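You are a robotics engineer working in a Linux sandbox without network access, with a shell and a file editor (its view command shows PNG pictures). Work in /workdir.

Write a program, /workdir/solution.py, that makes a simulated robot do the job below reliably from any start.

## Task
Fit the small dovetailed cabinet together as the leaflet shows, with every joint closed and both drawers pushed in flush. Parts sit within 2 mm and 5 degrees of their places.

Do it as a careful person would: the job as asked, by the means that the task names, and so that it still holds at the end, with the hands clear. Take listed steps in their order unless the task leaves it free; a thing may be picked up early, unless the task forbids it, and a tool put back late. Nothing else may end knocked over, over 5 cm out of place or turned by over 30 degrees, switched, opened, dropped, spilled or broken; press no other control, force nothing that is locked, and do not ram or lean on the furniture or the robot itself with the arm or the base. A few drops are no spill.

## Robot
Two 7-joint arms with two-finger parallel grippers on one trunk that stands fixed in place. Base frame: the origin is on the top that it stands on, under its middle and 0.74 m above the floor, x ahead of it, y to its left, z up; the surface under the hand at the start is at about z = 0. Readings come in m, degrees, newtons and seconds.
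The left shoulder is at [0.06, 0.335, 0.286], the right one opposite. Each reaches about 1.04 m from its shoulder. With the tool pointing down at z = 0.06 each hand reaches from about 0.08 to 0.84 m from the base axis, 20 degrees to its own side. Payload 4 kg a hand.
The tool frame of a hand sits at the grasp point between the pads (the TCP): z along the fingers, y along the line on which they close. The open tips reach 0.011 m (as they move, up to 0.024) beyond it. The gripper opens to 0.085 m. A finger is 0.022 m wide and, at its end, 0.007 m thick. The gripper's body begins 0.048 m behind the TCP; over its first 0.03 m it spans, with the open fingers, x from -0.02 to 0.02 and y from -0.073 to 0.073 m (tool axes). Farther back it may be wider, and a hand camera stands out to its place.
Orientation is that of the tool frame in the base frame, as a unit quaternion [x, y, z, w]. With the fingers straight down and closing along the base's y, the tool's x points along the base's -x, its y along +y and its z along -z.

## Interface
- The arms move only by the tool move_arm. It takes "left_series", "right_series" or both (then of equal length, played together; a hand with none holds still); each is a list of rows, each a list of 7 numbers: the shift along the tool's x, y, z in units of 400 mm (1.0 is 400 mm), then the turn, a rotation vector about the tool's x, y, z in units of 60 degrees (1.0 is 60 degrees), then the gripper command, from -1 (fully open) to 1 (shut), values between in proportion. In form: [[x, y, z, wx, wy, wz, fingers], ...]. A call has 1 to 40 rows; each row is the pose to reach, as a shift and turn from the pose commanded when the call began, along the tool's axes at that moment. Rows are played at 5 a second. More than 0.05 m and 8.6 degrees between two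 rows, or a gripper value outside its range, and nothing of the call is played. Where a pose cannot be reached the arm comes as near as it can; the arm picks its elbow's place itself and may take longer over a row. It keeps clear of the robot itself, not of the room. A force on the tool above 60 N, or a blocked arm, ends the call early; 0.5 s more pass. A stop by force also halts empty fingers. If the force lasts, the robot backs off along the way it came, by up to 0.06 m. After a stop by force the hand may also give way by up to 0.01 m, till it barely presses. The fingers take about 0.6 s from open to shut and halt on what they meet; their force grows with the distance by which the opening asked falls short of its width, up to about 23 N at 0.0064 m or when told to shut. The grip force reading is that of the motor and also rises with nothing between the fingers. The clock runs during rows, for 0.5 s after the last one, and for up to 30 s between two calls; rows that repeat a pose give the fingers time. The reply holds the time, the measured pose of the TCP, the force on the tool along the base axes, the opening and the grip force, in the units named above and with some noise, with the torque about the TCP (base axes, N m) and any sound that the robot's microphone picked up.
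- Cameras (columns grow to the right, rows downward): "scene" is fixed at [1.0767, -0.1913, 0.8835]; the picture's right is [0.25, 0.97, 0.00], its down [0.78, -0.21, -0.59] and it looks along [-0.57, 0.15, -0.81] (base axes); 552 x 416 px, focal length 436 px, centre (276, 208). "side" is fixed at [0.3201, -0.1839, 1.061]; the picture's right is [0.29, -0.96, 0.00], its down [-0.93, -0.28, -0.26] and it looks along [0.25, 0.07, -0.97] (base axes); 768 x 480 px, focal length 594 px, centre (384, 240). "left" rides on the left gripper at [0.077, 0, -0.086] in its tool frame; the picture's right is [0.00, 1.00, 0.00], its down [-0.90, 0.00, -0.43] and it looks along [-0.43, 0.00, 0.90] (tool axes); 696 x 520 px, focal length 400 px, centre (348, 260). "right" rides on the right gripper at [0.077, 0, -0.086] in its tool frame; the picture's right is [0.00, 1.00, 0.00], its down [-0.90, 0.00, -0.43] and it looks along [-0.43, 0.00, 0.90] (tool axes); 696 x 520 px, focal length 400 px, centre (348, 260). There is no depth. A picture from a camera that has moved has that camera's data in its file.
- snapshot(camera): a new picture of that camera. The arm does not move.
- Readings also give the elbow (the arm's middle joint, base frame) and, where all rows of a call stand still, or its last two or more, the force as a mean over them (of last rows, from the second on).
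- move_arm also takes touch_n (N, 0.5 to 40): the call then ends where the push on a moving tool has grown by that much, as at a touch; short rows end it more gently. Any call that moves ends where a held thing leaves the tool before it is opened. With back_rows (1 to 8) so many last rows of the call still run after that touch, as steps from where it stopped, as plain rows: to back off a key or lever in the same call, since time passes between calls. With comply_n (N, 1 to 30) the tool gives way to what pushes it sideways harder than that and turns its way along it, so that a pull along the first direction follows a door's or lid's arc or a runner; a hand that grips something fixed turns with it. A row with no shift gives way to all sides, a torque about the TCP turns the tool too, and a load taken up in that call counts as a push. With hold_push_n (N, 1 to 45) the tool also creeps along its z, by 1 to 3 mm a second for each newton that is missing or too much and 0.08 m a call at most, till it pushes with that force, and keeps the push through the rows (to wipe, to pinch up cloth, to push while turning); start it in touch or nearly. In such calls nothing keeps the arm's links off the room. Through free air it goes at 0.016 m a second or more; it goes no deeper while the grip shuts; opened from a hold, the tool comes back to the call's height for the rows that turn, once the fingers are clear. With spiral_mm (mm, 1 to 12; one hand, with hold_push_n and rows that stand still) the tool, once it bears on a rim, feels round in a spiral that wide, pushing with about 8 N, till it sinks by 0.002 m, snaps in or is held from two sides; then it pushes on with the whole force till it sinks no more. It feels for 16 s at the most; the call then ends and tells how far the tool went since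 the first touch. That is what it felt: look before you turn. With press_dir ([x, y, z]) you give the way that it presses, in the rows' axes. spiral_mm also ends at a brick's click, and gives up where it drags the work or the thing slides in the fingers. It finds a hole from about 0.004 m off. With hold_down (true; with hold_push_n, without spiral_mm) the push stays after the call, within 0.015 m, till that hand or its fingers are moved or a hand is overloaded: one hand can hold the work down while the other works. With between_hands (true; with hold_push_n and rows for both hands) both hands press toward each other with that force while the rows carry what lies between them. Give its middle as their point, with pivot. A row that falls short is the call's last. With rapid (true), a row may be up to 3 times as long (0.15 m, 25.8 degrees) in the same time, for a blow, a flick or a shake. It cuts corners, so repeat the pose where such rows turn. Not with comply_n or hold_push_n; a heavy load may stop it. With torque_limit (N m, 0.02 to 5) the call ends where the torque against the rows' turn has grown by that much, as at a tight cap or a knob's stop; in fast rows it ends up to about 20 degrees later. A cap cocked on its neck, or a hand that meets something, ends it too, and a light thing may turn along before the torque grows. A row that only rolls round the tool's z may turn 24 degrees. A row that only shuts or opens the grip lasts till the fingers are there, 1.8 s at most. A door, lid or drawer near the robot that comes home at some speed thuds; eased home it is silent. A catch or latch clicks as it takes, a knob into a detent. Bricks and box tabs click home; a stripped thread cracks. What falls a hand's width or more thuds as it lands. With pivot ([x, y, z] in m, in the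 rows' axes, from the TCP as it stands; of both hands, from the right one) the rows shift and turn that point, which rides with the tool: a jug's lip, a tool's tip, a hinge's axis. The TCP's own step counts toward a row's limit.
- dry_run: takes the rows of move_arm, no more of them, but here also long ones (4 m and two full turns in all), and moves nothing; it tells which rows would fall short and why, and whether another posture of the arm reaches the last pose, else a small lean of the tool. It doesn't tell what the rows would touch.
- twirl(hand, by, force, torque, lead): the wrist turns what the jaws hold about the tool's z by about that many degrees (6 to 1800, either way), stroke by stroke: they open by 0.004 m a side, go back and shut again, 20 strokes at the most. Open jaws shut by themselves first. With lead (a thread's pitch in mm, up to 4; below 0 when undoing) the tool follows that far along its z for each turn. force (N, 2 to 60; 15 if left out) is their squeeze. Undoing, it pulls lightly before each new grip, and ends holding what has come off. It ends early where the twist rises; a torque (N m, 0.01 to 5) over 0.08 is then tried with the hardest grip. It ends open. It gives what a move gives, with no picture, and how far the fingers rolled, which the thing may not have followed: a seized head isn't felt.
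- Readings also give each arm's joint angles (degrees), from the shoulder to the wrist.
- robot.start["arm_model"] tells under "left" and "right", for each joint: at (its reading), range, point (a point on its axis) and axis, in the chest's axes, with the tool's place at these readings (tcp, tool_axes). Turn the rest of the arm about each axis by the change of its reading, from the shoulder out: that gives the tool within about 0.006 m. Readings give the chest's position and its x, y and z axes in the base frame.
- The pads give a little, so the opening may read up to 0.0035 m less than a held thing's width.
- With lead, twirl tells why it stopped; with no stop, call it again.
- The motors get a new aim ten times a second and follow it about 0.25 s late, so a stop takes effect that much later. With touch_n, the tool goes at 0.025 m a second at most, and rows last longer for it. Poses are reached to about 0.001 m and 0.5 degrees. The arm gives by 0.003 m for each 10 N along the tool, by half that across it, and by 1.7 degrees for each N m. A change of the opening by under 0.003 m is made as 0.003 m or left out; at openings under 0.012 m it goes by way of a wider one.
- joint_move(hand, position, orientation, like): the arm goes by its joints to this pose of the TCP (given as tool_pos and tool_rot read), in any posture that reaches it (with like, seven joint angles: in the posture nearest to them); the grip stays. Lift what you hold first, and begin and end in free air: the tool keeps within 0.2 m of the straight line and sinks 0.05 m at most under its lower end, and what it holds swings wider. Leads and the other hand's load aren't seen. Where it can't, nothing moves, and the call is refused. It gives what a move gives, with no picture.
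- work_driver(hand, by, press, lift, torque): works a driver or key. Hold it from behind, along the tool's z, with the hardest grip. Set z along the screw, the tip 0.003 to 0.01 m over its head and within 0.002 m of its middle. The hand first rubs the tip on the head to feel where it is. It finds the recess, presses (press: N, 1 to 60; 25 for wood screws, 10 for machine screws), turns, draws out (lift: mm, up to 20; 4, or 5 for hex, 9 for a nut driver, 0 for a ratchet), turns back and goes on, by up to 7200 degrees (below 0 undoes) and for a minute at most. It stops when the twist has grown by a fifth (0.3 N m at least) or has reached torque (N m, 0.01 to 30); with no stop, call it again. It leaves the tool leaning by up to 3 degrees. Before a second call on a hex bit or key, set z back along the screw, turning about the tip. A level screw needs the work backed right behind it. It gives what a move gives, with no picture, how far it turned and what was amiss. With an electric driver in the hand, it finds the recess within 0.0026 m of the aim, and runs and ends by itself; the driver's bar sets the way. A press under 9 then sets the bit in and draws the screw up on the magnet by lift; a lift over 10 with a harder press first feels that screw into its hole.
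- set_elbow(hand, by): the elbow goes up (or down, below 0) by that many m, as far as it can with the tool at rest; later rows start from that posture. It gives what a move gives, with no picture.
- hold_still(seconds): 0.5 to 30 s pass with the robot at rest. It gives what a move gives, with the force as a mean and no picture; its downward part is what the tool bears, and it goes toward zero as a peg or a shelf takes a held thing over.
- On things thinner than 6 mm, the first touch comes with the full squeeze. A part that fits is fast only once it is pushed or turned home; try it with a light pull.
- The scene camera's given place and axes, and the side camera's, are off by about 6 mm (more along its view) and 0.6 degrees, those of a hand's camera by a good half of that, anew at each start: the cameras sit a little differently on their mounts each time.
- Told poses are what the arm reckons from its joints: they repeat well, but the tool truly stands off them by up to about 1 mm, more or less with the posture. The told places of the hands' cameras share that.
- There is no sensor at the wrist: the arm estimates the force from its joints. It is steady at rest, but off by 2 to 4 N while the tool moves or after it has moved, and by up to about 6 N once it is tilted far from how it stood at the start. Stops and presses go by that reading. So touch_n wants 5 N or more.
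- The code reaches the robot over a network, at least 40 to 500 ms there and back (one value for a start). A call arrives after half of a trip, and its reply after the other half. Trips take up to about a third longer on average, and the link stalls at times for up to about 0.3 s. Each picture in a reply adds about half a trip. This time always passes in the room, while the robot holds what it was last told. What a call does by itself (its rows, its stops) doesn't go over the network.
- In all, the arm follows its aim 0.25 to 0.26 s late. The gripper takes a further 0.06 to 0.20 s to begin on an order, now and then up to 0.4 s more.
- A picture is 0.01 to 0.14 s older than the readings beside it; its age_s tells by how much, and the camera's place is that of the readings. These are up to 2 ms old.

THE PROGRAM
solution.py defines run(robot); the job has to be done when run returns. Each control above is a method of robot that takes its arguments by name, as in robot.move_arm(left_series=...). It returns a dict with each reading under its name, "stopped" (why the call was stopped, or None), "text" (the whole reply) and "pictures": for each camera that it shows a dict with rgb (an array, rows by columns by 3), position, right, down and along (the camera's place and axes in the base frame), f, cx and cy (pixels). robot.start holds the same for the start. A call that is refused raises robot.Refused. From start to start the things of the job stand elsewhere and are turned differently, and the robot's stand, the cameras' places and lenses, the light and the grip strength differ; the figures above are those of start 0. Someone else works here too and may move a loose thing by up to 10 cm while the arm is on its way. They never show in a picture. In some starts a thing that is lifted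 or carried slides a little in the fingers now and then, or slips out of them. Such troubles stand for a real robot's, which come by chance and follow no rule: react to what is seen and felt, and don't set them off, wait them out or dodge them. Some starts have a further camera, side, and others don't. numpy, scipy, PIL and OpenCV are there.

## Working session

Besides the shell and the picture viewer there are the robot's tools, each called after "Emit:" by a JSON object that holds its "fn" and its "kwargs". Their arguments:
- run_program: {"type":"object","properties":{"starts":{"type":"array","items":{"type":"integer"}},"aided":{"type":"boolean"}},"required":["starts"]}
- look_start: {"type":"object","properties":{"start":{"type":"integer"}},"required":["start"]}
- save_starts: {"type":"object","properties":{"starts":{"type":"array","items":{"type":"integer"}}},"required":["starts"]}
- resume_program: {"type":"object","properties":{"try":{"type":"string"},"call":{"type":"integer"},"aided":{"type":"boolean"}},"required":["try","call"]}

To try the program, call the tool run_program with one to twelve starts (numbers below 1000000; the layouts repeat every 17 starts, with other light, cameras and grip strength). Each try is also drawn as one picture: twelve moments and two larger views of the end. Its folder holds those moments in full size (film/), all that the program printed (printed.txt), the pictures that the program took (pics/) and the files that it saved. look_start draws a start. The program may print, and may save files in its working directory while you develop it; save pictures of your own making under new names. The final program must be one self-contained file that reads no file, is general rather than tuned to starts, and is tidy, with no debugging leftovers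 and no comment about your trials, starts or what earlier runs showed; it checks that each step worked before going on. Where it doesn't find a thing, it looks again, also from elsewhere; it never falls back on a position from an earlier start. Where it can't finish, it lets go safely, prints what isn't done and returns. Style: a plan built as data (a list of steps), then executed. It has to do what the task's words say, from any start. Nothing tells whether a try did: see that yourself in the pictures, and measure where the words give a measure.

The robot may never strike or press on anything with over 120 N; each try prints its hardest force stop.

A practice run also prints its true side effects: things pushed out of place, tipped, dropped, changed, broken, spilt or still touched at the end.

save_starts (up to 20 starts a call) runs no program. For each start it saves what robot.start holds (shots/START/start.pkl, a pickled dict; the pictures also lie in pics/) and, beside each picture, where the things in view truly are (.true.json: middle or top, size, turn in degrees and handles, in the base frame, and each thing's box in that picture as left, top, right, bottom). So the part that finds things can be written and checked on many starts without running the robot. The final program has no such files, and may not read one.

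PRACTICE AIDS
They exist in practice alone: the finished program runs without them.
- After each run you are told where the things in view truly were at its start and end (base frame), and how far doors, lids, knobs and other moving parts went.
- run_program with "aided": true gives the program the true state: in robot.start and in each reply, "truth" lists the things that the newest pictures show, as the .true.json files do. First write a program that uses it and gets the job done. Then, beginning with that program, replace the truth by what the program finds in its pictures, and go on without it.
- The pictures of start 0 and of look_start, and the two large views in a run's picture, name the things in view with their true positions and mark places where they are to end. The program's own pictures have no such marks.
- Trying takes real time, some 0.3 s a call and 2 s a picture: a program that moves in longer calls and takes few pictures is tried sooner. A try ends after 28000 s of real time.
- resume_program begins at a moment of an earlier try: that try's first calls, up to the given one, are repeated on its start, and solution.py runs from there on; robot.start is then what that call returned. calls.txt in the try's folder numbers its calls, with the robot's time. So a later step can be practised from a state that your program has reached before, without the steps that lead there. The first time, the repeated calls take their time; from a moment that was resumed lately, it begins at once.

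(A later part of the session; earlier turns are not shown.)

```bash
cd /workdir; cat src/d_cell.py src/e_job.py
```

```text
# ------------------------------------------------------------------------------ the table

FIXTURES = {
    'jig': Pattern(Thing('jig', pose()), Thing('bottom', pose(z=14))),
    'wide rack': Pattern(Thing('wide rack', pose()), Thing('side', pose(55, 0, 35.8)),
                         Thing('side', pose(-55, 0, 35.8, ry=180)), Thing('divider', pose(z=28.7))),
    'long rack': Pattern(Thing('long rack', pose()), Thing('back panel', pose(z=27.7))),
}
LEAFLET = Pattern(Thing('leaflet', pose()))
LOOSE = ['top', 'drawer', 'drawer', 'handle']
RESTS = {
    'top': [pose()],
    'drawer': [pose()],
    'handle': [pose(), pose(rx=90)],
}
LOOKOUTS = [np.array((x, y, 0.)) for x in (280, 560, 60, 820) for y in (0, -280, 280)]


@functools.cache
def lying(kind):
    """The patterns of a part that rests on the table, one for each way up."""
    return [Pattern(Thing(kind, pose(z=-carry(rest, SHAPES[kind].corners)[:, 2].min()) @ rest)) for rest in RESTS[kind]]


class Cell:
    """The robot and what it knows of the table."""

    def __init__(self, robot):
        self.robot, self.reading = robot, robot.start
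        self.arms = [Arm(self, 'right'), Arm(self, 'left')]
        self.things, self.jig = [], None
        self.walls = [Thing('wall', pose(y=420)), Thing('wall', pose(y=-420, rz=180)), Thing('wall', pose(x=620, rz=-90))]
        self.floor = Thing('wall', pose(z=280, rx=-90))

    def obstacles(self, without=None):
        return [thing for thing in self.things + self.walls if thing is not without]

    def rest_of_robot(self, arm):
        return np.vstack([MAST] + [other.linkage.column for other in self.arms]
                         + [other.spheres for other in self.arms if other is not arm])

    def of_kind(self, *kinds):
        return [thing for thing in self.things if thing.kind in kinds]

    def cluster(self, thing):
        """The thing's fixture with all that stands in it, or a loose thing alone."""
        root = thing.fixture or thing
        return [root] + [other for other in self.things if other.fixture is root]

    def groups(self, thing, play=0.5, height=0.5):
        """Level a thing's cluster. Returns its freedom as a whole, and that of each part to shift a little in the fixture."""
        root, *parts = members = self.cluster(thing)
        motion = root.levelled() @ inv(root.pose)
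        for member in members:
            member.pose = motion @ member.pose
        return ([Group(members, frame(root.centre), (4, 4, height, height / 4, height / 4, 1.5 if parts else 5))]
                + [Group([part], frame(part.centre), (play, play, .01, .01, .01, play)) for part in parts])

    def measure(self, views, thing, reaches=(10, 6, 4, 3, 2, 2), play=0.5):
        """Fit a thing's cluster to the views, first as a whole; returns how well the thing then agrees with them."""
        groups = self.groups(thing, play)
        fit(views, groups[:1], self.things, reaches[:3])
        fit(views, groups, self.things, reaches[3:])
        return edge_grade(views, [thing], self.things)

    def engage(self, arm):
        """Make this the working arm: the other one is parked, and the camera's mount is known."""
        for other in self.arms:
            if other is not arm and not other.held:
                other.park()
        if self.of_kind('leaflet') and not arm.lens.calibrated:
            self.calibrate(arm)

    def calibrate(self, arm):
        """Find how the camera really sits by looking at the jig from different sides."""
        views, used = [], []
        arm.fingers(FULL_OPENING)
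        for distances in ((330, 400), (190, 240, 300), (190, 240, 300)):
            for apart in (100, 70, 40, 0):
                headings = [heading for heading in range(0, 360, 15)
                            if all(abs((heading - other + 180) % 360 - 180) >= apart for other in used)]
                with contextlib.suppress(Trouble):
                    views.append(arm.look_at(self.jig.centre + 20 * Z, distances, (64, 54, 74, 42), headings))
                    used.append(np.degrees(np.arctan2(*views[-1].pose[1::-1, 2])))
                    self.adjust_lens(arm.lens, views)
                    break
        if edge_grade(views, self.cluster(self.jig), self.things) < 0.5:
            raise Trouble(f'the {arm.name} camera does not agree with itself about the jig')
        arm.lens.calibrated = True

    def adjust_lens(self, lens, views):
        fit(views, self.groups(self.jig, height=0.02)[:1], self.things, (24, 16, 10, 6), lens)
        fit(views, self.groups(self.jig, height=0.02), self.things, (4, 3, 2, 2), lens)

    def lookouts(self, near=None):
        """Pictures from high up of one place after the other, each by an arm that can get there."""
        for target in LOOKOUTS if near is None else [near, *sorted(LOOKOUTS, key=lambda place: norm(place - near))]:
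            for arm in sorted(self.arms, key=lambda arm: arm.parked):
                if clearance(np.array([[*target, 0]]) + 100 * np.r_[Z, 0], self.walls) > 0:
                    try:
                        self.engage(arm)
                        yield arm.look_at(target, (560, 660, 460), (78, 62, 46))
                        break
                    except Trouble:
                        continue

    def add(self, things):
        for part in things[1:]:
            part.fixture = things[0]
        self.things += things

    def find_jig(self):
        """Find the jig, and behind it the leaflet, which stands against whatever ends the table there."""
        views = []
        for view in self.lookouts():
            views.append(view)
            if found := detect([FIXTURES['jig']], [view], []):
                break
        else:
            raise Trouble('the jig with the bottom is not to be seen')
        self.add(found)
        self.jig = found[0]
        self.walls = [Thing('wall', self.jig.pose @ pose(y=420))]
        behind, leaflet = (self.jig.pose @ pose(0, 290, 130))[:3, 3], None
        for view in self.lookouts(behind):
            views.append(view)
            leaflet = detect([LEAFLET], views, [], spread=(20, 20, 4, .5, .5, 8))
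            if leaflet and all(sum(view.sees(end, []).sum() for view in views) > 5 for end in self.ends(leaflet[0])):
                break
        if not leaflet:
            raise Trouble('the leaflet is not to be seen')
        self.add(leaflet)
        rear = carry(inv(self.jig.pose) @ leaflet[0].pose, np.array([(-210, 97, 0), (210, 97, 0)]))[:, 1].max()
        self.walls = [Thing('wall', self.jig.pose @ pose(y=max(rear, 420)))]
        self.floor = Thing('wall', pose(z=35, rx=-90))
        return views

    @staticmethod
    def ends(thing):
        return [carry(thing.pose, thing.shape.edge[abs(thing.shape.edge[:, 0] - end) < 1])
                for end in (thing.shape.low[0], thing.shape.high[0])]

    def survey(self):
        """Find everything that the job needs."""
        views = self.find_jig()
        self.engage(min(self.arms, key=lambda arm: arm.parked))
        missing = ['wide rack', 'long rack'] + LOOSE
        for view in itertools.chain(views, self.lookouts()):
            for kind in list(missing):
                if found := detect([FIXTURES[kind]] if kind in FIXTURES else lying(kind), [view], self.things):
                    self.add(found)
                    missing.remove(kind)
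            if not missing:
                return
        raise Trouble(f'not to be seen: {", ".join(missing)}')


# -------------------------------------------------------------------------------- the job

Hold = namedtuple('Hold', 'axis width spots lean cost')
Hold.__doc__ = """Pads that close along a cabinet axis on one of some spots of a part, best at a lean about that axis."""

Joint = namedtuple('Joint', 'way gates entry hosts holds twins')
Joint.__doc__ = """How a part goes in: its way, the offsets from home at which it is lined up by sight and those through
which it then goes by touch, the parts that take it, how it can be held, and the turns under which it stays the same."""


def above(*heights):
    return [pose(z=height) for height in heights]


def nose_up(depth, height, tilt):
    """A drawer whose rear lower edge is so deep in its opening and so high over the floor."""
    return pose(0, depth - 18, height - 19.5, rx=tilt) @ pose(0, -30, 19.5)


HALF_TURNS = [pose(), pose(rx=180), pose(ry=180), pose(rz=180)]
JOINTS = {
    'side': Joint(-Z, above(28, 13), above(0), ['bottom'],
                  [Hold(Y, 60, [(0, 0, 12)], 0, 0), Hold(X, 10, [(0, 0, 12)], 0, 25)], HALF_TURNS[:1]),
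    'back panel': Joint(-Z, above(58, 43), above(0), ['side'],
                        [Hold(Y, 3.9, [(0, 0, 7), (25, 0, 7), (-25, 0, 7)], 0, 0)], HALF_TURNS),
    'divider': Joint(-Z, above(50, 7), above(0), ['bottom'], [Hold(X, 7.7, [(0, -3, 9)], 0, 0)], HALF_TURNS),
    'top': Joint(-Z, above(28, 13), above(0), ['side'],
                 [Hold(Y, 60, [(x, 0, 6) for x in (0, 20, -20, 40, -40)], 0, 0)], HALF_TURNS[:1]),
    'handle': Joint(-Z, above(24, 10), above(0), ['top'],
                    [Hold(Y, 12.1, [(0, 0, 9)], 0, 0), Hold(X, 71.4, [(0, 0, 9)], 0, 15)], HALF_TURNS[::3]),
    'drawer': Joint(Y, [nose_up(-20, 6, 6), nose_up(-5, 1.8, 6)],
                    [nose_up(2.5, 1.8, 6), nose_up(2.5, -0.4, 6), nose_up(6, -0.3, 0), nose_up(25, 0.2, 0)], ['bottom'],
                    [Hold(X, 55, [(0, -14, 3), (0, -14, 10)], 30, 0)], HALF_TURNS[:1]),
}
PAD_DEPTH = 8.
HOVER = 65.
KNOB = np.array([0, -30.4, -2])

Grasp = namedtuple('Grasp', 'tool width cost')
Transfer = namedtuple('Transfer', 'cost arm part twin grip width opening posture')


def pointing_down(axis, lean):
    """Tool axes that close along an axis and lean about it."""
    approach = Rotation.from_rotvec(lean * abs(axis), degrees=True).apply(-Z)
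    return np.array([np.cross(axis, approach), axis, approach]).T


def grasps(joint):
    """Tool poses about a part's centre in the cabinet's axes, the best first."""
    result = []
    for hold in joint.holds:
        for (rank, spot), lean, side_up in itertools.product(enumerate(hold.spots), range(-60, 61, 10), both(1)):
            tool = frame(spot, pointing_down(side_up * hold.axis, lean)) @ pose(z=PAD_DEPTH - fingertip(hold.width))
            blind = max(0, tool[:3, 0] @ joint.way) if abs(joint.way[2]) < 1 else 0
            result.append(Grasp(tool, hold.width, hold.cost + 12 * rank + 0.8 * abs(lean - hold.lean) + 30 * blind))
    return sorted(result, key=lambda grasp: grasp.cost)


class Job:
    """The actions that the plan is made of."""

    def __init__(self, robot):
        self.cell = Cell(robot)

    def survey(self):
        self.cell.survey()
        self.cell.of_kind('bottom')[0].home = pose()

    def seat(self, kind, home, offset=np.eye(4)):
        """Where the part belongs, going by the parts that take it, or its pose at an offset from there."""
        hosts = [thing for thing in self.cell.of_kind(*JOINTS[kind].hosts) if thing.home is not None]
        bottom = self.cell.of_kind('bottom')[0].pose
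        drawn, found = [], []
        for host in hosts:
            points = np.array([(host.home[0, 3], home[1, 3] + step, 0) for step in both(3)])
            drawn += list(points[:, :2] @ (1, 1j))
            found += list(carry(inv(bottom) @ host.pose @ inv(host.home), points)[:, :2] @ (1, 1j))
        turn = np.angle(np.vdot(drawn - np.mean(drawn), found - np.mean(found)))
        shift = np.mean(found) - np.mean(drawn) * np.exp(1j * turn)
        return (bottom @ pose(shift.real, shift.imag, rz=np.degrees(turn))
                @ frame(home[:3, 3]) @ offset @ frame((0, 0, 0), home[:3, :3]))

    def placing(self, part, home, grip, width):
        """The tool's poses on the way in and away again, if the hand has room for them."""
        joint, others = JOINTS[part.kind], self.cell.obstacles(part)
        way = np.array([self.seat(part.kind, home, offset) for offset in joint.gates + joint.entry])
        tools = way @ inv(grip)
        away = np.array([tools[-1] @ pose(z=-back) for back in (0, 10, 25, HOVER)])
        strangers = [thing for thing in others if thing.fixture is not self.cell.jig and thing is not self.cell.jig]
        if (clearance(placed(tools, hand_spheres(width)), others).min() > 0.5
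                and clearance(placed(away, hand_spheres(min(width + 10, FULL_OPENING))), others).min() > 0.5
                and clearance(placed(way, np.insert(part.shape.edge[::4], 3, 0, axis=1)), strangers).min() > 3):
            return [tools[0], tools[-1], away[-1]]

    def picking(self, arm, part, tool, width):
        """The widest useful opening with which the hand gets to a grasp, or None."""
        way = np.array([tool @ pose(z=-back) for back in (0, 6, 15, 30, HOVER)])
        robot = self.cell.rest_of_robot(arm)
        if clearance(placed(tool, hand_spheres(width)), self.cell.obstacles(part), robot) > 0.8:
            for opening in np.minimum(width + np.array([20, 12, 7]), FULL_OPENING):
                if clearance(placed(way, hand_spheres(opening)), self.cell.obstacles(), robot).min() > 1.2:
                    return opening

    def transfer(self, parts, home):
        """The best way for one hand to take one of the parts straight to its home."""
        joint, best = JOINTS[parts[0].kind], None
        for arm in sorted(self.cell.arms, key=lambda arm: arm.parked):
            surcharge = 25 * arm.parked + 15 * (not arm.lens.calibrated)
            for grasp, part, twin in itertools.product(grasps(joint), parts, joint.twins):
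                if best and grasp.cost + surcharge + 10 > best.cost:
                    break
                grip = inv(grasp.tool) @ frame((0, 0, 0), home[:3, :3])
                tool = part.pose @ twin @ inv(grip)
                if not (opening := self.picking(arm, part, tool, grasp.width)):
                    continue
                posture, cost = arm.stance([tool @ pose(z=-HOVER), tool, pose(z=HOVER) @ tool])
                if posture is None or not (way := self.placing(part, home, grip, grasp.width)):
                    continue
                cost += grasp.cost + surcharge + arm.stance(way, posture)[1] + (grasp.width + 20 - opening) / 2
                if cost < (best.cost if best else np.inf):
                    best = Transfer(cost, arm, part, twin, grip, grasp.width, opening, posture)
        return best

    def pick(self, transfer):
        arm, part = transfer.arm, transfer.part
        part.pose, part.rest = part.pose @ transfer.twin, part.rest @ transfer.twin
        arm.fingers(transfer.opening)
        arm.travel(transfer.posture)
        if self.cell.measure([arm.look()], part) < 0.5:
            raise Trouble(f'the {part.kind} is not where it was seen')
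        arm.line(part.pose @ inv(transfer.grip) @ pose(z=-40))
        if stop := arm.line(part.pose @ inv(transfer.grip), step=4, touch_n=9):
            raise Trouble(f'the hand met something beside the {part.kind}: {stop}')
        if self.cell.measure([arm.look()], part) < 0.5:
            raise Trouble(f'the {part.kind} is not where it was seen')
        if gap(arm.pose, part.pose @ inv(transfer.grip))[0] > 1.5:
            arm.line(part.pose @ inv(transfer.grip), step=4, touch_n=9)
        arm.fingers(0)
        if not transfer.width - 5 < arm.width < transfer.width + 2:
            raise Trouble(f'the fingers did not close on the {part.kind}')
        offset = twist(inv(arm.pose) @ part.pose @ inv(transfer.grip))
        arm.held, arm.grip, part.fixture = part, pose(*offset * (1, 0, 1, 0, 1, 0)) @ transfer.grip, None
        if stop := arm.line(pose(z=HOVER) @ arm.aim, step=8):
            raise Trouble(f'the {part.kind} did not come up: {stop}')

    def observe(self, arm):
        """Measure the held part and the cabinet in one picture."""
        view, part = arm.look(), arm.held
        held = Group([part], view.hand, (1, .5, 1, .5, 1, .5))
        groups = self.cell.groups(self.cell.jig, play=0.2)
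        fit([view], [held, groups[0]], self.cell.things, (8, 5, 3))
        fit([view], [held] + groups, self.cell.things, (3, 2, 2))
        arm.grip = inv(view.hand) @ part.pose
        return view

    def insert(self, arm, home):
        part, joint = arm.held, JOINTS[arm.held.kind]

        def tool(offset):
            return self.seat(part.kind, home, offset) @ inv(arm.grip)

        def shortfall():
            return twist(inv(self.seat(part.kind, home, joint.entry[-1]) @ inv(home)) @ part.pose @ inv(home))

        posture, _ = arm.stance([tool(joint.gates[0]), tool(joint.entry[-1])])
        arm.travel(posture)
        self.observe(arm)
        arm.line(tool(joint.gates[0]))
        for attempt in range(6):
            arm.line(tool(joint.gates[1]), step=4, touch_n=9)
            self.observe(arm)
            arm.line(tool(joint.gates[1]))
            for offset in joint.entry:
                if arm.line(tool(offset), step=1.2, touch_n=9):
                    break
            left = -(part.centre - self.seat(part.kind, home, joint.entry[-1])[:3, 3]) @ self.cell.jig.pose[:3, :3] @ joint.way
            print('LEFT', left)
            if left < 1.5:
                break
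            self.observe(arm)
        if joint.way[2]:
            arm.line(tool(pose(z=-3)), step=1)
            arm.line(tool(pose()), step=2)
        self.observe(arm)

    def release(self, arm, home):
        part = arm.held
        arm.held, part.fixture, part.home = None, self.cell.jig, home
        arm.fingers(arm.width + 12)
        arm.line(arm.aim @ pose(z=-HOVER), step=8)
        print('SEATED', part.kind, self.inspect([arm.look()], part))

    def inspect(self, views, part):
        """How far a fitted part is from its home, and how well the pictures show it there."""
        fit(views, self.cell.groups(part)[:1] + [Group([part], part.pose, (1, 2, 1, 1, 1, 1))], self.cell.things, (8, 6, 4, 3, 2, 2))
        home = self.cell.of_kind('bottom')[0].pose @ frame(part.home[:3, 3])
        turn = frame((0, 0, 0), part.home[:3, :3])
        error, grade = twist(inv(home) @ part.pose @ inv(turn)), edge_grade(views, [part], self.cell.things)
        part.pose = home @ pose(*error * (1, 1, 0, 0, 0, 1)) @ turn
        fit(views, self.cell.groups(part, play=0.3), self.cell.things, (3, 2, 2))
        return error, grade

    def fit(self, kind, home):
        parts = [part for part in self.cell.of_kind(kind) if part.home is None]
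        transfer = self.transfer(parts, home)
        self.cell.engage(transfer.arm)
        self.pick(transfer)
        self.insert(transfer.arm, home)
        self.release(transfer.arm, home)

    def push(self, home):
        """Push a drawer flush with the shut fingertips on its knob."""
        drawer = next(part for part in self.cell.of_kind('drawer') if part.home is not None and gap(part.home, home)[0] < 1)

        def proud():
            return -(inv(self.seat('drawer', home)) @ drawer.pose)[1, 3]

        def tool(finger, short):
            return self.seat('drawer', home, pose(y=-short)) @ finger

        choices = []
        for arm, lean, side_up in itertools.product(self.cell.arms, (10, 25, 40), both(1)):
            axes = pointing_down(side_up * X, lean)
            finger = frame(KNOB, axes) @ pose(x=-11 * np.sign(axes[1, 0]), z=-fingertip(0))
            way = [tool(finger, proud() + 6) @ pose(z=-HOVER), tool(finger, proud() + 6), tool(finger, 0)]
            if clearance(placed(np.array(way), hand_spheres(0)), self.cell.obstacles(drawer)).min() > 3:
                posture, cost = arm.stance(way)
                choices.append((cost + 60 * arm.parked + 0.5 * lean + 60 * (axes[1, 0] > 0), arm, posture, finger))
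        _, arm, posture, finger = min(choices, key=lambda choice: choice[0])
        self.cell.engage(arm)
        arm.fingers(0)
        arm.travel(posture)
        arm.line(tool(finger, proud() + 6), step=5, touch_n=9)
        slack = 0
        for attempt in range(5):
            short = 3 if proud() > 6 else 0.1
            arm.line(tool(finger, short - slack), step=1.5, touch_n=9)
            reached = -(inv(self.seat('drawer', home)) @ arm.pose @ inv(finger))[1, 3]
            drawer.pose = drawer.pose @ pose(y=max(0, proud() - reached - slack))
            arm.line(tool(finger, reached + 15) @ pose(z=-10), step=5)
            print('PUSHED', reached, self.inspect([arm.look()], drawer), proud())
            if proud() < 0.7:
                break
            slack = proud() - reached
            arm.line(tool(finger, reached + 4), step=5)
        arm.line(arm.aim @ pose(z=-HOVER))


RIGHT_DRAWER, LEFT_DRAWER = pose(32, -12, 24.5), pose(-32, -12, 24.5)
PLAN = [
    ('find the jig and the parts', Job.survey, ()),
    ('fit the right side', Job.fit, ('side', pose(65.2, 0, 24.9))),
    ('fit the left side', Job.fit, ('side', pose(-65.2, 0, 24.9, ry=180))),
    ('fit the back panel', Job.fit, ('back panel', pose(0, 21.8, 24.85))),
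    ('fit the divider', Job.fit, ('divider', pose(0, -5.7, 24.45))),
    ('fit the top', Job.fit, ('top', pose(0, 0, 49.8))),
    ('fit the handle', Job.fit, ('handle', pose(0, 0, 62.1))),
    ('set the right drawer in', Job.fit, ('drawer', RIGHT_DRAWER)),
    ('push the right drawer flush', Job.push, (RIGHT_DRAWER,)),
    ('set the left drawer in', Job.fit, ('drawer', LEFT_DRAWER)),
    ('push the left drawer flush', Job.push, (LEFT_DRAWER,)),
]


def run(robot):
    job = Job(robot)
    for name, action, arguments in PLAN:
        print('=====', name)
        action(job, *arguments)
```

```bash
cd /workdir; cat dev/hook.py dev/off.py dev/v1.py dev/t1.py dev/base.py dev/h1.py; ls runs runs/012_start2 shots | head -120
```

```text
# ======================= development hooks (not part of the final program)
import os, time, pickle, sys, traceback, builtins
np.set_printoptions(suppress=True, precision=2, linewidth=250)
DEV = dict(n=0, cell=None, views=[], log=open('log.txt', 'w'), said=[], truth=None)
def print(*a):
    builtins.print(*a, file=DEV['log'], flush=True)
    if a and isinstance(a[0], str) and a[0][:1].isalpha() and not a[0][:3].isupper(): DEV['said'].append(' '.join(map(str, a))[:150])
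def _wrap(owner, name, after=None, before=None):
    f = getattr(owner, name)
    def g(*a, **k):
        if before: before(*a, **k)
        r = f(*a, **k)
        if after: after(r, *a, **k)
        return r
    setattr(owner, name, g)
    for i, step in enumerate(PLAN):
        if step[1] is f: PLAN[i] = (step[0], g, *step[2:])
def _call(r, s, control, **a):
    DEV['n'] += 1; rd = s.cell.reading
    opts = {k: v for k, v in a.items() if k not in ('left_series', 'right_series', 'hand', 'position', 'orientation', 'like')}
    extra = [l for l in rd['text'].split('\n') if not l.startswith(('left', 'right', 'chest', 'clock', 'stopped', 'truth'))]
    print('  #%d' % DEV['n'], s.name[0], control[:5], opts or '', s.pose[:3, 3].round(1), ('q %s dq %.0f' % (s.posture.round(), abs(s.posture - a['like']).max())) if 'like' in a else 'F %s' % s.read('force'), 'w %.1f' % s.width, 't %.0f' % rd['clock'], ('STOP ' + r[:110]) if r else '', ('EXTRA ' + str(extra)[:200]) if extra else '')
_wrap(Arm, 'call', _call)
def _look(v, s):
    DEV['n'] += 1; DEV['cell'] = s.cell; v.n = DEV['n']; DEV['last'] = v; v.arm = s.name
    v.before = [(t.kind, t.pose.copy(), t is s.held) for t in s.cell.things]
    print('  #%d' % DEV['n'], s.name[0], 'look', len(DEV['views']), v.hand[:3, 3] - s.pose[:3, 3])
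_wrap(Arm, 'look', _look)
def _note(v, cell):
    DEV['views'].append(dict(n=v.n, arm=v.arm, told=v.told, focal=v.focal, middle=v.middle, free=np.packbits(v.free), mount=v.lens.mount, bleed=v.lens.bleed, table=v.lens.table_colour, before=v.before, after=[(t.kind, t.pose.copy(), t.home) for t in cell.things], truth=DEV['truth']))
def _before_call(s, control, **a):
    if DEV.get('last') is not None: _note(DEV['last'], s.cell); DEV['last'] = None
_wrap(Arm, 'call', None, _before_call)
_wrap(Arm, 'look', None, lambda s: _before_call(s, None))
_wrap(Cell, 'calibrate', lambda r, c, arm: print('LENS', arm.name, twist(arm.lens.mount), round(arm.lens.bleed, 2), 'jig', twist(c.jig.pose), 'bottom', twist(inv(c.jig.pose) @ c.cluster(c.jig)[1].pose)))
_wrap(Cell, 'survey', lambda r, c: print('FOUND', [(t.kind, t.centre.round().tolist(), round(twist(t.pose)[5])) for t in c.things if not t.fixture]))
_wrap(Cell, 'measure', lambda r, c, v, t, *a, **k: print('     measure', t.kind, twist(t.pose), 'grade %.2f' % r))
_wrap(Job, 'transfer', lambda r, j, parts, home: print('TRANSFER', r and (round(r.cost), r.arm.name, r.part.kind, r.part.centre.round(), 'grip', twist(r.grip).round(), r.width, float(r.opening))))
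def _obs(v, j, arm):
    b = j.cell.of_kind('bottom')[0].pose; p = arm.held; v = DEV['last']
    rel = inv(b) @ p.pose
    if rel[2, 2] < 0: rel = rel @ pose(ry=180)
    print('     observe rel', twist(rel), 'grip', twist(arm.grip)[:3], 'jig', twist(j.cell.jig.pose), 'grade %.2f %.2f' % (edge_grade([v], [p], j.cell.things), edge_grade([v], j.cell.cluster(j.cell.jig), j.cell.things)))
_wrap(Job, 'observe', _obs)
def _orient(j, kind, home):
    if kind != 'top' or 'truth' not in j.cell.robot.start: return
    top = j.cell.of_kind('top')[0]; tr = [t for t in j.cell.robot.start['truth'] if t['name'] == 'cabinet top'][0]
    if top.pose[:2, 0] @ [np.cos(np.radians(tr['yaw'])), np.sin(np.radians(tr['yaw']))] < 0: top.pose = top.pose @ pose(rz=180)
    arm = min(j.cell.arms, key=lambda a: a.parked); arm.fingers(85)
    for s in (1, -1):
        h = np.degrees(np.arctan2(s * top.pose[1, 1], s * top.pose[0, 1]))
        try: print('NOTCH', s); j.cell.measure([arm.look_at(top.centre - s * 30 * top.pose[:3, 1], (190, 240), (42, 52, 32), [h, h + 25, h - 25])], top)
        except Trouble as e: print(e)
_wrap(Job, 'fit', None, _orient)
_run = run
def run(robot):
    t0 = time.time(); snap = robot.snapshot
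    def snapshot(**k):
        r = snap(**k); DEV['truth'] = r.get('truth')
        if not DEV['views']: print('KEYS', list(r))
        return r
    try: robot.snapshot = snapshot
    except Exception: pass
    try: _run(robot)
    except Exception: print(traceback.format_exc()); DEV['said'][-1] = 'CRASH ' + traceback.format_exc()[-200:]
    if DEV.get('last') is not None: _note(DEV['last'], DEV['cell'])
    pickle.dump(DEV['views'], open('views.pkl', 'wb'))
    builtins.print('real %.0f cpu %.0f' % (time.time() - t0, time.process_time()), DEV['said'][-6:])
import sys,glob,pickle,time,os
for f in sorted(glob.glob('/workdir/src/[a-z]_*.py')): exec(compile(open(f).read(),f,'exec'))
np.set_printoptions(suppress=True,precision=2,linewidth=220)
def mkview(d,rgb,lens):
    T=d['told']; v=View(dict(right=T[:3,0],down=T[:3,1],along=T[:3,2],position=T[:3,3]/1000,f=d['focal'],cx=d['middle'][0]+.5,cy=d['middle'][1]+.5,rgb=rgb),lens); v.free=d['free'].copy(); return v
def survey(path):
    out,th=pickle.load(open(path,'rb')); L={'left':Lens(),'right':Lens()}
    return [mkview(d,rgb,L[n]) for n,d,rgb in out],[Thing(k,p) for k,p in th],L
def draw(v,things,scale=1,allthings=None):
    im=cv2.resize((v.rgb[:,:,::-1]*255*np.where(v.free,1,.6)[...,None]).astype(np.uint8),None,fx=scale,fy=scale,interpolation=cv2.INTER_CUBIC)
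    for t in things:
        if t.pose is None: continue
        i=v.edges_in_sight(t,allthings or [x for x in things if x.pose is not None])
        for u in v.outline(t,i)[1][::(2 if scale<2 else 1)]: cv2.circle(im,tuple(np.round(((u+.5)*scale-.5)*16).astype(int).tolist()),8,(0,255,0),-1,cv2.LINE_8,4)
    return im
def grid(ims,cols):
    h=max(i.shape[0] for i in ims); w=max(i.shape[1] for i in ims); ims=[cv2.copyMakeBorder(i,0,h-i.shape[0],0,w-i.shape[1],0) for i in ims]
    ims+=[ims[0]*0]*(-len(ims)%cols); return np.vstack([np.hstack(ims[i:i+cols]) for i in range(0,len(ims),cols)])
class Run:
        s.path=path if path.startswith('/') else glob.glob('/workdir/runs/'+path)[0]; s.d=pickle.load(open(s.path+'/views.pkl','rb'))
        s.files=[f for f in sorted(glob.glob(s.path+'/pics/*.png')) if not os.path.basename(f).startswith('000_')]
        import json
        s.pos=[1000*np.array(json.load(open(f[:-3]+'json'))['position']) for f in s.files]
    def file(s,i):
        d=s.d[i]; c=[k for k,f in enumerate(s.files) if f.endswith(d['arm']+'.png')]
        own=[k for k in range(len(s.d)) if s.d[k]['arm']==d['arm']]
        if len(c)==len(own): return s.files[c[own.index(i)]]
        return s.files[min(c,key=lambda k:norm(s.pos[k]-d['told'][:3,3]))]
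    def view(s,i,when='after'):
        d=dict(s.d[i]); rgb=cv2.imread(s.file(i))[:,:,::-1]; L=Lens(); L.mount,L.bleed,L.table_colour=d['mount'],d['bleed'],d['table']
        d['free']=np.unpackbits(d['free'])[:rgb.shape[0]*rgb.shape[1]].reshape(rgb.shape[:2])
        return mkview(d,rgb,L),[Thing(t[0],t[1].copy()) for t in d[when]]
def crop(v,im,point,size,scale):
    u=(v.project(np.array([point],float))[0][0]*scale).astype(int); w,h=size
    x=int(np.clip(u[0]-w//2,0,im.shape[1]-w)); y=int(np.clip(u[1]-h//2,0,im.shape[0]-h)); return im[y:y+h,x:x+w]
exec(open('/workdir/dev/off.py').read())
R=Run(sys.argv[1]); idx=[int(a) for a in sys.argv[2].split(',')]; sc=float(sys.argv[3]) if len(sys.argv)>3 else 1; cols=int(sys.argv[4]) if len(sys.argv)>4 else 2
box=[int(a) for a in sys.argv[5].split(',')] if len(sys.argv)>5 else (0,0,696,520)
ims=[]
for i in idx:
    v,th=R.view(i); im=draw(v,th,sc); im=im[int(box[1]*sc):int(box[3]*sc),int(box[0]*sc):int(box[2]*sc)].copy(); cv2.putText(im,str(i),(5,20),0,.7,(0,255,255),2); ims.append(im)
cv2.imwrite('/workdir/pics/v.png',grid(ims,cols))
exec(open('/workdir/dev/off.py').read())
NAME={'side':'cabinet side','bottom':'cabinet bottom','top':'cabinet top','handle':'cabinet handle','drawer':'small drawer','back panel':'back panel','divider':'divider'}
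def mid(t):
    m=t['centre']; return 1000*np.array([m[k] for k in 'xyz'] if isinstance(m,dict) else m)
if __name__=='__main__':
  R=Run(sys.argv[1]); a,b=map(int,sys.argv[2].split('-'))
  print([t for t in R.d[a]['truth'] if 'side' in t['name']][:1])
  for i in range(a,min(b+1,len(R.d))):
    d=R.d[i]; tr=d['truth']; B=[t[1] for t in d['after'] if t[0]=='bottom'][0]; s=''
    for (k,T,home),(_,_,held) in zip(d['after'],d['before']):
        if k not in NAME or not(held or (len(sys.argv)>3 and k in sys.argv[3].split(','))): continue
        c=[t for t in tr if t['name']==NAME[k]]
        if not c: continue
        t=min(c,key=lambda t:norm(mid(t)-T[:3,3]))
        if norm(mid(t)-T[:3,3])>25: continue
        e=(T[:3,3]-mid(t))@B[:3,:3]; s+=' | %s%s true %s err %s tilt %s/%.1f'%(k[:4],'*'*held,(inv(B)@np.r_[mid(t),1])[:3].round(1),e.round(1),t.get('tilt'),np.degrees(np.arccos(abs(T[2,2]))))
    print(i,s)
import numpy as np, cv2, time, os, pickle
from scipy.spatial.transform import Rotation as Rot, Slerp

def Rz(deg): return Rot.from_euler('z', deg, degrees=True).as_matrix()
def Rx(deg): return Rot.from_euler('x', deg, degrees=True).as_matrix()
def Ry(deg): return Rot.from_euler('y', deg, degrees=True).as_matrix()
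DOWN = np.diag([-1., 1., -1.])
CAM_P = np.array([0.077, 0, -0.086])
CAM_R = np.array([[0, 1, 0], [-0.903, 0, -0.43], [-0.43, 0, 0.903]]).T

class Bot:
    def __init__(s, robot):
        s.r = robot; s.last = robot.start; s.grip = {'left': -1., 'right': -1.}
        s.shots = []
    def pose(s, h):
        return np.array(s.last[h + '_tool_pos']), Rot.from_quat(s.last[h + '_tool_rot']).as_matrix()
    def rows(s, h, p, R, g=None, step=0.045, turn=8., hold=0):
        p0, R0 = s.pose(h)
        d = R0.T @ (np.array(p) - p0); w = Rot.from_matrix(R0.T @ R).as_rotvec(degrees=True)
        n = int(max(1, np.ceil(np.linalg.norm(d) / step), np.ceil(np.linalg.norm(w) / turn)))
        if g is not None: s.grip[h] = g
        rows = [list(d * (i + 1) / n / 0.4) + list(w * (i + 1) / n / 60) + [s.grip[h]] for i in range(n)]
        return rows + [rows[-1]] * hold
    def go(s, h, p, R, g=None, step=0.045, turn=8., hold=0, **kw):
        rows = s.rows(h, p, R, g, step, turn, hold)
        s.last = s.r.move_arm(**{h + '_series': rows}, **kw)
        pp, RR = s.pose(h)
        print('go', h, np.round(p, 4), 'err mm', np.round((pp - p) * 1000, 1), 'deg', np.round(Rot.from_matrix(RR @ R.T).as_rotvec(degrees=True), 2), 'F', s.last[h + '_force'], 'w', s.last[h + '_width'], 'stop', s.last['stopped'], 'pics', list(s.last.get('pictures', {})), 'q', s.last[h + '_joint angles'], 't', s.last['clock'])
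        return s.last
    def snap(s, cam):
        r = s.r.snapshot(camera=cam)
        return r['pictures'][cam]
    def look(s, h, target, dist, yaw, elev):
        """camera looks at target from dist; heading yaw; elev 90 = straight down"""
        a = np.array([np.cos(np.radians(elev)), 0, -np.sin(np.radians(elev))])
        C = Rz(yaw) @ np.array([[0, 1, 0], np.cross(a, [0, 1, 0]), a]).T
        R = C @ CAM_R.T
        R = Rot.from_matrix(R).as_matrix()
        p = np.array(target) - dist * C[:, 2] - R @ CAM_P
        return p, R
exec(open('/workdir/dev/off.py').read())
exec(open('/workdir/dev/t1.py').read().split("if __name__")[0].split('\n',1)[1])
print({k:len(s.edge) for k,s in SHAPES.items()})
SL=np.array([pose(x,0,z,0,r) for x in np.arange(-15,15.1,1.5) for z in np.arange(-9,21,1.5) for r in np.arange(-54,55,3)])
for spec in sys.argv[1].split():
    r,idx=spec.split(':'); R=Run(r); 
    for i in map(int,idx.split(',')):
        v,th=R.view(i,'before'); p=[t for t,b in zip(th,R.d[i]['before']) if b[2]][0]; P0=p.pose.copy(); g0=inv(v.hand)@P0
        v.unmask(carry(v.hand,slit({'back panel':3.9,'divider':7.7,'handle':12}.get(p.kind,55))))
        tr=min([t for t in R.d[i]['truth'] if t['name']==NAME[p.kind]],key=lambda t:norm(mid(t)-p.centre))
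        rep=lambda: 'err %s tilt %.1f/%s d %s'%((p.centre-mid(tr))@v.hand[:3,:3],np.degrees(np.arccos(abs(p.pose[2,2]))),tr['tilt'],twist(inv(v.hand)@p.pose@inv(P0)@v.hand)[[0,2,4]])
        fit([v],[Group([p],v.hand,(.5,.3,.5,.3,.5,.3))],th); a='%s %d %s tight %.2f %s'%(r[-2:],i,p.kind[:4],edge_grade([v],[p],th),rep())
        t0=time.time(); g=hunt([v],p,v.hand@SL@g0,(2,.3,2,.3,3,.3),th); print(a,'| hunt %.2f %s %.1fs'%(g,rep(),time.time()-t0))
runs:
002_start3
003_start3
004_start0
006_start16
007_start16
008_start1
008_start8
009_start17
009_start19
009_start20
009_start21
009_start23
009_start24
009_start27
009_start29
009_start31
009_start32
009_start33
009_start8
010_start2
011_start2
012_start1
012_start2
012_start4
012_start6

runs/012_start2:
calls.txt
film
film.png
log.txt
pics
printed.txt
solution.py
views.pkl

shots:
0
1
10
1000
101
11
12
13
14
15
16
17
18
19
2
25
3
33
34
4
5
50
54321
6
7
777777
8
9
```

View /workdir/start0/pics/000_scene.png

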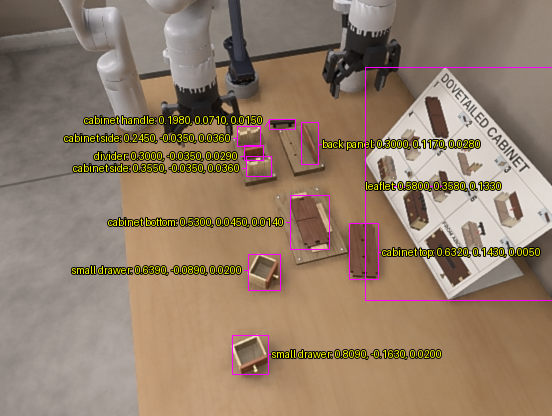

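```bash
cd /workdir; cut -c1-190 runs/012_start2/log.txt | sed -n 1,140p
```

```text
===== find the jig and the parts
  #1 l joint  [536.7  34.8 577.9] q [ 14.  12. -29.  58.  16.  73. 142.] dq 4 w 85.3 t 2  
  #2 l joint  [561.1 328.8 754.4] q [  2.  -5.   2.  60.  -0.  60. 143.] dq 2 w 85.3 t 4  
  #3 r joint  [333.  -31.3 446.2] q [ 59.  12.   2.  70.  13.  98. -85.] dq 2 w 85.3 t 8  
  #4 r move_  [333.3 -31.4 445.9] F [ 1.   0.4 -0.8] w 85.3 t 9  
KEYS ['stopped', 'text', 'taken', 'truth', 'pictures']
  #5 r look 0 [-0.06  0.19  0.05]
  #6 r joint  [ 439.2 -277.1  475.5] q [  -2.    3.    4.   75.  -17.   94. -116.] dq 4 w 85.3 t 15  
  #7 r move_  [ 439.3 -277.   475.6] F [ 1.6 -0.4 -0.2] w 85.3 t 16  
  #8 r look 1 [-0.38  0.3   0.24]
  #9 r move_  [ 439.3 -277.   475.6] F [ 1.6 -0.4 -0.2] w 85.3 t 18  
  #10 r joint  [311.7 -91.8 228. ] q [  43.   10.   -0.  111.   -0.   59. -118.] dq 1 w 85.3 t 21  
  #11 r move_  [311.9 -91.7 228.2] F [ 0.   0.9 -1. ] w 85.3 t 22  
  #12 r look 2 [-0.22  0.03  0.15]
  #13 r joint  [300.  -24.3 105.4] q [ 51.  28.  -1. 114.   0.  40. -22.] dq 1 w 85.3 t 28  
  #14 r move_  [300.1 -24.4 105.5] F [ 0.8 -0.2 -1.1] w 85.3 t 29  
  #15 r look 3 [ 0.05 -0.1   0.1 ]
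  #16 r joint  [291.1 -25.3 105.1] q [ 51.  27.  -2. 115.   3.  38.  79.] dq 2 w 85.3 t 35  
  #17 r move_  [291.  -25.2 105.1] F [ 1.   0.8 -1.2] w 85.3 t 36  
  #18 r look 4 [-0.23 -0.2   0.16]
LENS right [ 3.54 -0.18 -1.35  0.15 -0.18 -0.19] -0.22 jig [295.02 -29.91  -0.     0.    -0.   -89.96] bottom [ 0.06  0.05 14.    0.   -0.    0.01]
FOUND [('jig', [295.0, -30.0, -0.0], -90), ('leaflet', [608.0, -151.0, 1.0], -90), ('wide rack', [215.0, 201.0, -1.0], -90), ('long rack', [367.0, 201.0, -1.0], -90), ('top', [388.0, -189.0,
===== fit the right side
TRANSFER (18, 'right', 'side', array([215., 146.,  35.]), 'grip', array([  0.,   0.,  23.,   0., 180.,   0.]), 60, 80.0)
  #19 r move_  [290.5 -26.1 104.9] F [ 0.6  1.  -1.1] w 80.5 t 43  
  #20 r joint  [215.3 145.6 122.9] q [73. 36.  2. 91. -1. 52. 20.] dq 2 w 80.0 t 47  
  #21 r look 5 [-0.06  0.13  0.22]
     measure side [215.07 145.22  36.01  -0.09  -0.15 -89.95] grade 0.85
  #22 r move_  [215.2 145.3  99.1] F [ 0.9 -0.7 -2.2] w 80.0 t 49  
  #23 r move_ {'touch_n': 9} [214.9 145.4  59. ] F [ 0.6 -0.8 -0.8] w 80.0 t 52  
  #24 r look 6 [-0.08  0.08 -0.3 ]
     measure side [215.   145.17  35.86  -0.02  -0.07 -90.01] grade 0.84
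  #25 r move_  [215.  145.5  59.1] F [ 0.8 -0.8 -0.6] w 60.0 t 54  
  #26 r move_  [214.7 145.4 124.4] F [-0.1 -0.7 -0.9] w 60.0 t 56  
  #27 r joint  [298.8  58.7 142.1] q [ 58.  28.   0. 104.   0.  43.  31.] dq 0 w 60.0 t 58  
  #28 r joint  [295.2 -95.3  90.6] q [ 44.  24.  -1. 125.   1.  31.  44.] dq 1 w 60.0 t 60  
  #29 r look 7 [-0.27  0.31 -0.01]
     observe rel [65.75  0.03 53.27 -0.    0.42 -0.18] grip [-0.29  0.02 23.07] jig [294.9  -29.57   0.19  -0.06  -0.02 -89.96] grade 0.86 0.89
  #30 r move_  [295.3 -94.7  90.1] F [-0.1 -0.6 -0.9] w 60.0 t 61  
  #31 r move_ {'touch_n': 9} [294.7 -94.6  74.5] F [ 0.  -0.7  0. ] w 60.0 t 63  
  #32 r look 8 [-0.3   0.01  0.42]
     observe rel [65.31 -0.61 37.74 -0.23 -0.07 -0.17] grip [-0.24 -0.01 23.  ] jig [294.79 -29.79   0.11  -0.12   0.02 -89.92] grade 0.87 0.86
  #33 r move_  [294.8 -94.5  74.8] F [ 0.  -0.7  0. ] w 60.0 t 64  
  #34 r move_ {'touch_n': 9} [295.1 -94.4  62.3] F [ 0.  -0.4 -0.6] w 60.0 t 67  
LEFT 0.22444435350275185
  #35 r move_  [295.3 -94.1  62.2] F [-1.4 -1.5  7.2] w 60.0 t 69  
  #36 r move_  [295.  -94.6  62.3] F [ 0.5 -0.1  0.1] w 60.0 t 70  
  #37 r look 9 [-0.43  0.05  0.08]
     observe rel [65.38 -0.05 25.21 -0.29 -0.06 -0.14] grip [-0.23  0.01 22.99] jig [294.77 -29.72   0.1   -0.02  -0.1  -89.93] grade 0.84 0.84
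  #38 r move_  [295.  -94.6  62.3] F [ 0.3 -0.1 -0.1] w 72.5 t 72  
  #39 r move_  [294.9 -93.8 127.1] F [1.  0.3 0. ] w 72.5 t 74  
  #40 r look 10 [-0.03 -0.2   0.04]
SEATED side (array([ 0.26, -0.07,  0.48,  0.02, -0.11,  0.05]), np.float64(0.8648715353204258))
===== fit the left side
TRANSFER (14, 'right', 'side', array([215., 255.,  36.]), 'grip', array([ 0.,  0., 23.,  0., -0.,  0.]), 60, 80.0)
  #41 r move_  [294.8 -93.8 126.9] F [1.  0.2 0. ] w 80.5 t 76  
  #42 r joint  [214.8 255.1 123.4] q [74. 49. -2. 65.  2. 66. 14.] dq 2 w 80.5 t 79  
  #43 r look 11 [-0.02  0.23  0.36]
     measure side [ 215.1   255.37   35.97 -127.17 -127.33   -0.03] grade 0.82
  #44 r move_  [215.  255.2  99. ] F [ 0.1 -1.  -1.9] w 80.5 t 80  
  #45 r move_ {'touch_n': 9} [214.9 255.   58.8] F [ 0.3 -1.  -0.6] w 80.5 t 83  
  #46 r look 12 [-0.21  0.05  0.14]
     measure side [214.99 255.07  35.96 127.29 127.18  -0.01] grade 0.80
  #47 r move_  [214.9 255.2  59.2] F [ 0.3 -0.7 -0.6] w 60.0 t 85  
  #48 r move_  [215.  255.9 123.8] F [-0.2  1.2 -0.4] w 60.0 t 88  
  #49 r joint  [282.7 177.  150. ] q [65. 38. -2. 83.  2. 54. 23.] dq 2 w 60.0 t 89  
  #50 r joint  [295.1  35.5  90.2] q [ 58.  33.   1. 106.  -1.  41.  34.] dq 1 w 60.0 t 91  
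  #51 r look 13 [0.04 0.09 0.3 ]
     observe rel [-65.17   0.13  53.07  -0.18   0.3    0.19] grip [ 0.08 -0.01 23.16] jig [295.06 -29.55   0.36  -0.09  -0.03 -89.96] grade 0.83 0.86
  #52 r move_  [295.1  35.8  90.1] F [ 0.9  0.2 -0.6] w 60.0 t 92  
  #53 r move_ {'touch_n': 9} [295.2  35.5  75.1] F [ 1.   0.3 -1.1] w 60.0 t 94  
  #54 r look 14 [-0.26 -0.03  0.02]
     observe rel [-65.25  -0.08  37.79  -0.29   0.26   0.2 ] grip [ 0.07 -0.02 23.21] jig [295.06 -29.74   0.18  -0.02  -0.04 -89.95] grade 0.85 0.83
  #55 r move_  [295.   35.5  75. ] F [ 0.2 -0.4 -0.8] w 60.0 t 95  
  #56 r move_ {'touch_n': 9} [294.6  35.4  62.6] F [ 0.6 -0.2 -0.8] w 60.0 t 98  
LEFT 0.3633128217521349
  #57 r move_  [294.7  35.5  62.5] F [ 0.  -1.6  5.1] w 60.0 t 100  
  #58 r move_  [294.6  35.5  62.6] F [ 0.4 -0.4 -1.3] w 60.0 t 101  
  #59 r look 15 [-0.43  0.05  0.31]
     observe rel [-65.21  -0.38  25.38   0.08   0.09   0.17] grip [ 0.1  -0.02 23.18] jig [294.77 -29.59   0.39   0.01  -0.07 -89.97] grade 0.82 0.83
  #60 r move_  [294.5  35.4  62.6] F [ 0.3 -0.5 -1.8] w 72.5 t 102  
  #61 r move_  [294.6  36.  127.6] F [ 0.8  0.2 -0.2] w 72.5 t 105  
  #62 r look 16 [-0.19 -0.25 -0.08]
SEATED side (array([ 0.16, -0.32,  0.32,  0.09,  0.2 ,  0.09]), np.float64(0.8570450290918306))
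===== fit the back panel
TRANSFER (11, 'right', 'back panel', array([367., 201.,  27.]), 'grip', array([  0.,   0.,  23.,   0., 180.,   0.]), 3.9, 23.9)
  #63 r move_  [294.6  36.  127.2] F [ 0.8  0.1 -0.2] w 24.0 t 107  
  #64 r joint  [367.1 201.2 114.9] q [60. 51. -0. 63.  0. 66. 30.] dq 0 w 24.0 t 110  
  #65 r look 17 [-0.15  0.02  0.13]
     measure back panel [366.96 200.28  27.83  -0.01  -0.08 -89.89] grade 0.81
  #66 r move_  [367.  200.6  90.9] F [0.8 0.6 0.4] w 24.0 t 111  
  #67 r move_ {'touch_n': 9} [366.7 200.2  50.9] F [ 0.7 -1.8 -1.7] w 24.0 t 114  
  #68 r look 18 [-0.07 -0.06  0.21]
     measure back panel [367.23 200.08  28.07  -0.13   0.08 -90.14] grade 0.73
  #69 r move_  [366.8 200.3  51.2] F [ 0.9 -1.5 -1.7] w 4.0 t 115  
  #70 r move_  [366.7 200.5 115.8] F [ 0.3  0.7 -0.4] w 4.0 t 118  
  #71 r joint  [371.5 111.  164.5] q [53. 35. -2. 85.  1. 55. 35.] dq 2 w 4.0 t 120  
  #72 r joint  [315.7 -30.4 119.9] q [ 49.  26.  -1. 113.   0.  41.  40.] dq 1 w 4.0 t 122  
  #73 r look 19 [0.35 0.02 0.06]
     observe rel [ 0.73 21.34 82.76  0.43  0.6   0.16] grip [-0.1   0.1  23.11] jig [295.2  -29.94   0.08  -0.1   -0.18 -89.92] grade 0.72 0.90
  #74 r move_  [315.9 -29.9 119.7] F [ 0.  -0.4 -0.7] w 4.0 t 123  
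  #75 r move_ {'touch_n': 9} [316.  -29.7 105. ] F [ 0.3  0.3 -0.4] w 4.0 t 125  
  #76 r look 20 [-0.21 -0.29  0.28]
     observe rel [ 0.36 21.27 67.76  0.21  0.05  0.31] grip [-0.09  0.17 23.2 ] jig [294.89 -29.75   0.32   0.01  -0.02 -89.93] grade 0.76 0.87
  #77 r move_  [316.1 -29.7 105.2] F [ 0.3  0.3 -0.4] w 4.0 t 126  
  #78 r move_ {'touch_n': 9} [316.4 -29.8  62.4] F [ 0.7 -0.7 -0.8] w 4.0 t 134  
LEFT 0.027027624809016257
  #79 r move_  [316.6 -29.8  62.1] F [-0.2 -2.   6.1] w 4.0 t 136  
  #80 r move_  [316.5 -29.7  62.3] F [ 0.8 -0.9  0. ] w 4.0 t 137  
  #81 r look 21 [-0.1   0.03  0.08]
     observe rel [ 0.13 21.71 24.31  0.08 -0.46  0.12] grip [ 0.15 -0.01 23.57] jig [295.07 -29.56   0.41   0.18  -0.16 -89.88] grade 0.65 0.80
  #82 r move_  [316.5 -29.7  62.3] F [ 0.9 -0.5 -1. ] w 16.0 t 138  
  #83 r move_  [316.6 -29.9 127.5] F [ 0.4  0.2 -1.4] w 16.0 t 141  
  #84 r look 22 [-0.37 -0.01 -0.07]
SEATED back panel (array([ 0.03, -0.09, -0.22, -0.19, -0.36,  0.08]), np.float64(0.8582740256969883))
===== fit the divider
TRANSFER (14, 'right', 'divider', array([215., 200.,  29.]), 'grip', array([  -3.,    0.,   25.,  127., -127.,    0.]), 7.7, 27.7)
  #85 r move_  [316.6 -30.  127.3] F [ 0.4  0.2 -1.4] w 28.0 t 142  
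  #86 r joint  [211.5 200.3 118.9] q [ 72.  43.  -3.  79.   2.  58. 104.] dq 3 w 28.0 t 146  
  #87 r look 23 [ 0.07 -0.1   0.19]
     measure divider [215.03 200.32  28.63   0.03  -0.11 -90.01] grade 0.78
  #88 r move_  [211.8 200.5  94.1] F [ 0.4 -0.7 -0.7] w 28.0 t 148  
  #89 r move_ {'touch_n': 9} [211.5 200.5  54. ] F [ 1.1 -0.4  0.1] w 28.0 t 151  
  #90 r look 24 [-0.15  0.31  0.16]
     measure divider [214.8  200.58  28.76   0.16  -0.21 -89.98] grade 0.77
  #91 r move_  [211.5 200.7  54.3] F [ 1.1 -0.4  0.2] w 8.0 t 152  
  #92 r move_  [211.8 200.5 119. ] F [ 0.7  0.5 -1.8] w 8.0 t 155  
  #93 r joint  [293.3 140.  201. ] q [ 60.  28.  -5.  91.   3.  51. 114.] dq 3 w 8.0 t 157  
  #94 r joint  [285.2 -29.9 113.6] q [ 52.  25.  -1. 116.   1.  39. 127.] dq 1 w 8.0 t 158  
  #95 r look 25 [-0.07  0.01  0.23]
     observe rel [ 0.45 -6.07 74.38  0.6  -0.08  0.07] grip [-3.34 -0.02 25.28] jig [295.   -29.55   0.18   0.    -0.13 -89.96] grade 0.70 0.86
  #96 r move_  [285.7 -29.6 114. ] F [-0.4 -0.8 -0.1] w 8.0 t 160  
  #97 r move_ {'touch_n': 9} [286.  -29.6  70.9] F [ 1.  -0.2 -0.4] w 8.0 t 163  
  #98 r look 26 [-0.16 -0.23  0.13]
     observe rel [ 0.03 -5.4  31.2   0.18  0.16  0.12] grip [-3.32 -0.03 25.27] jig [294.67 -29.7    0.55   0.05  -0.09 -89.97] grade 0.69 0.88
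  #99 r move_  [286.1 -29.4  71.1] F [ 1.  -0.2 -0.4] w 8.0 t 164  
  #100 r move_ {'touch_n': 9} [285.6 -29.3  64.5] F [0.7 0.5 0.3] w 8.0 t 166  
LEFT 0.21815369333543477
  #101 r move_  [285.7 -29.2  64.2] F [-0.3 -0.8  7.3] w 8.0 t 168  
  #102 r move_  [285.8 -29.2  64.4] F [0.9 0.6 1.1] w 8.0 t 169  
```

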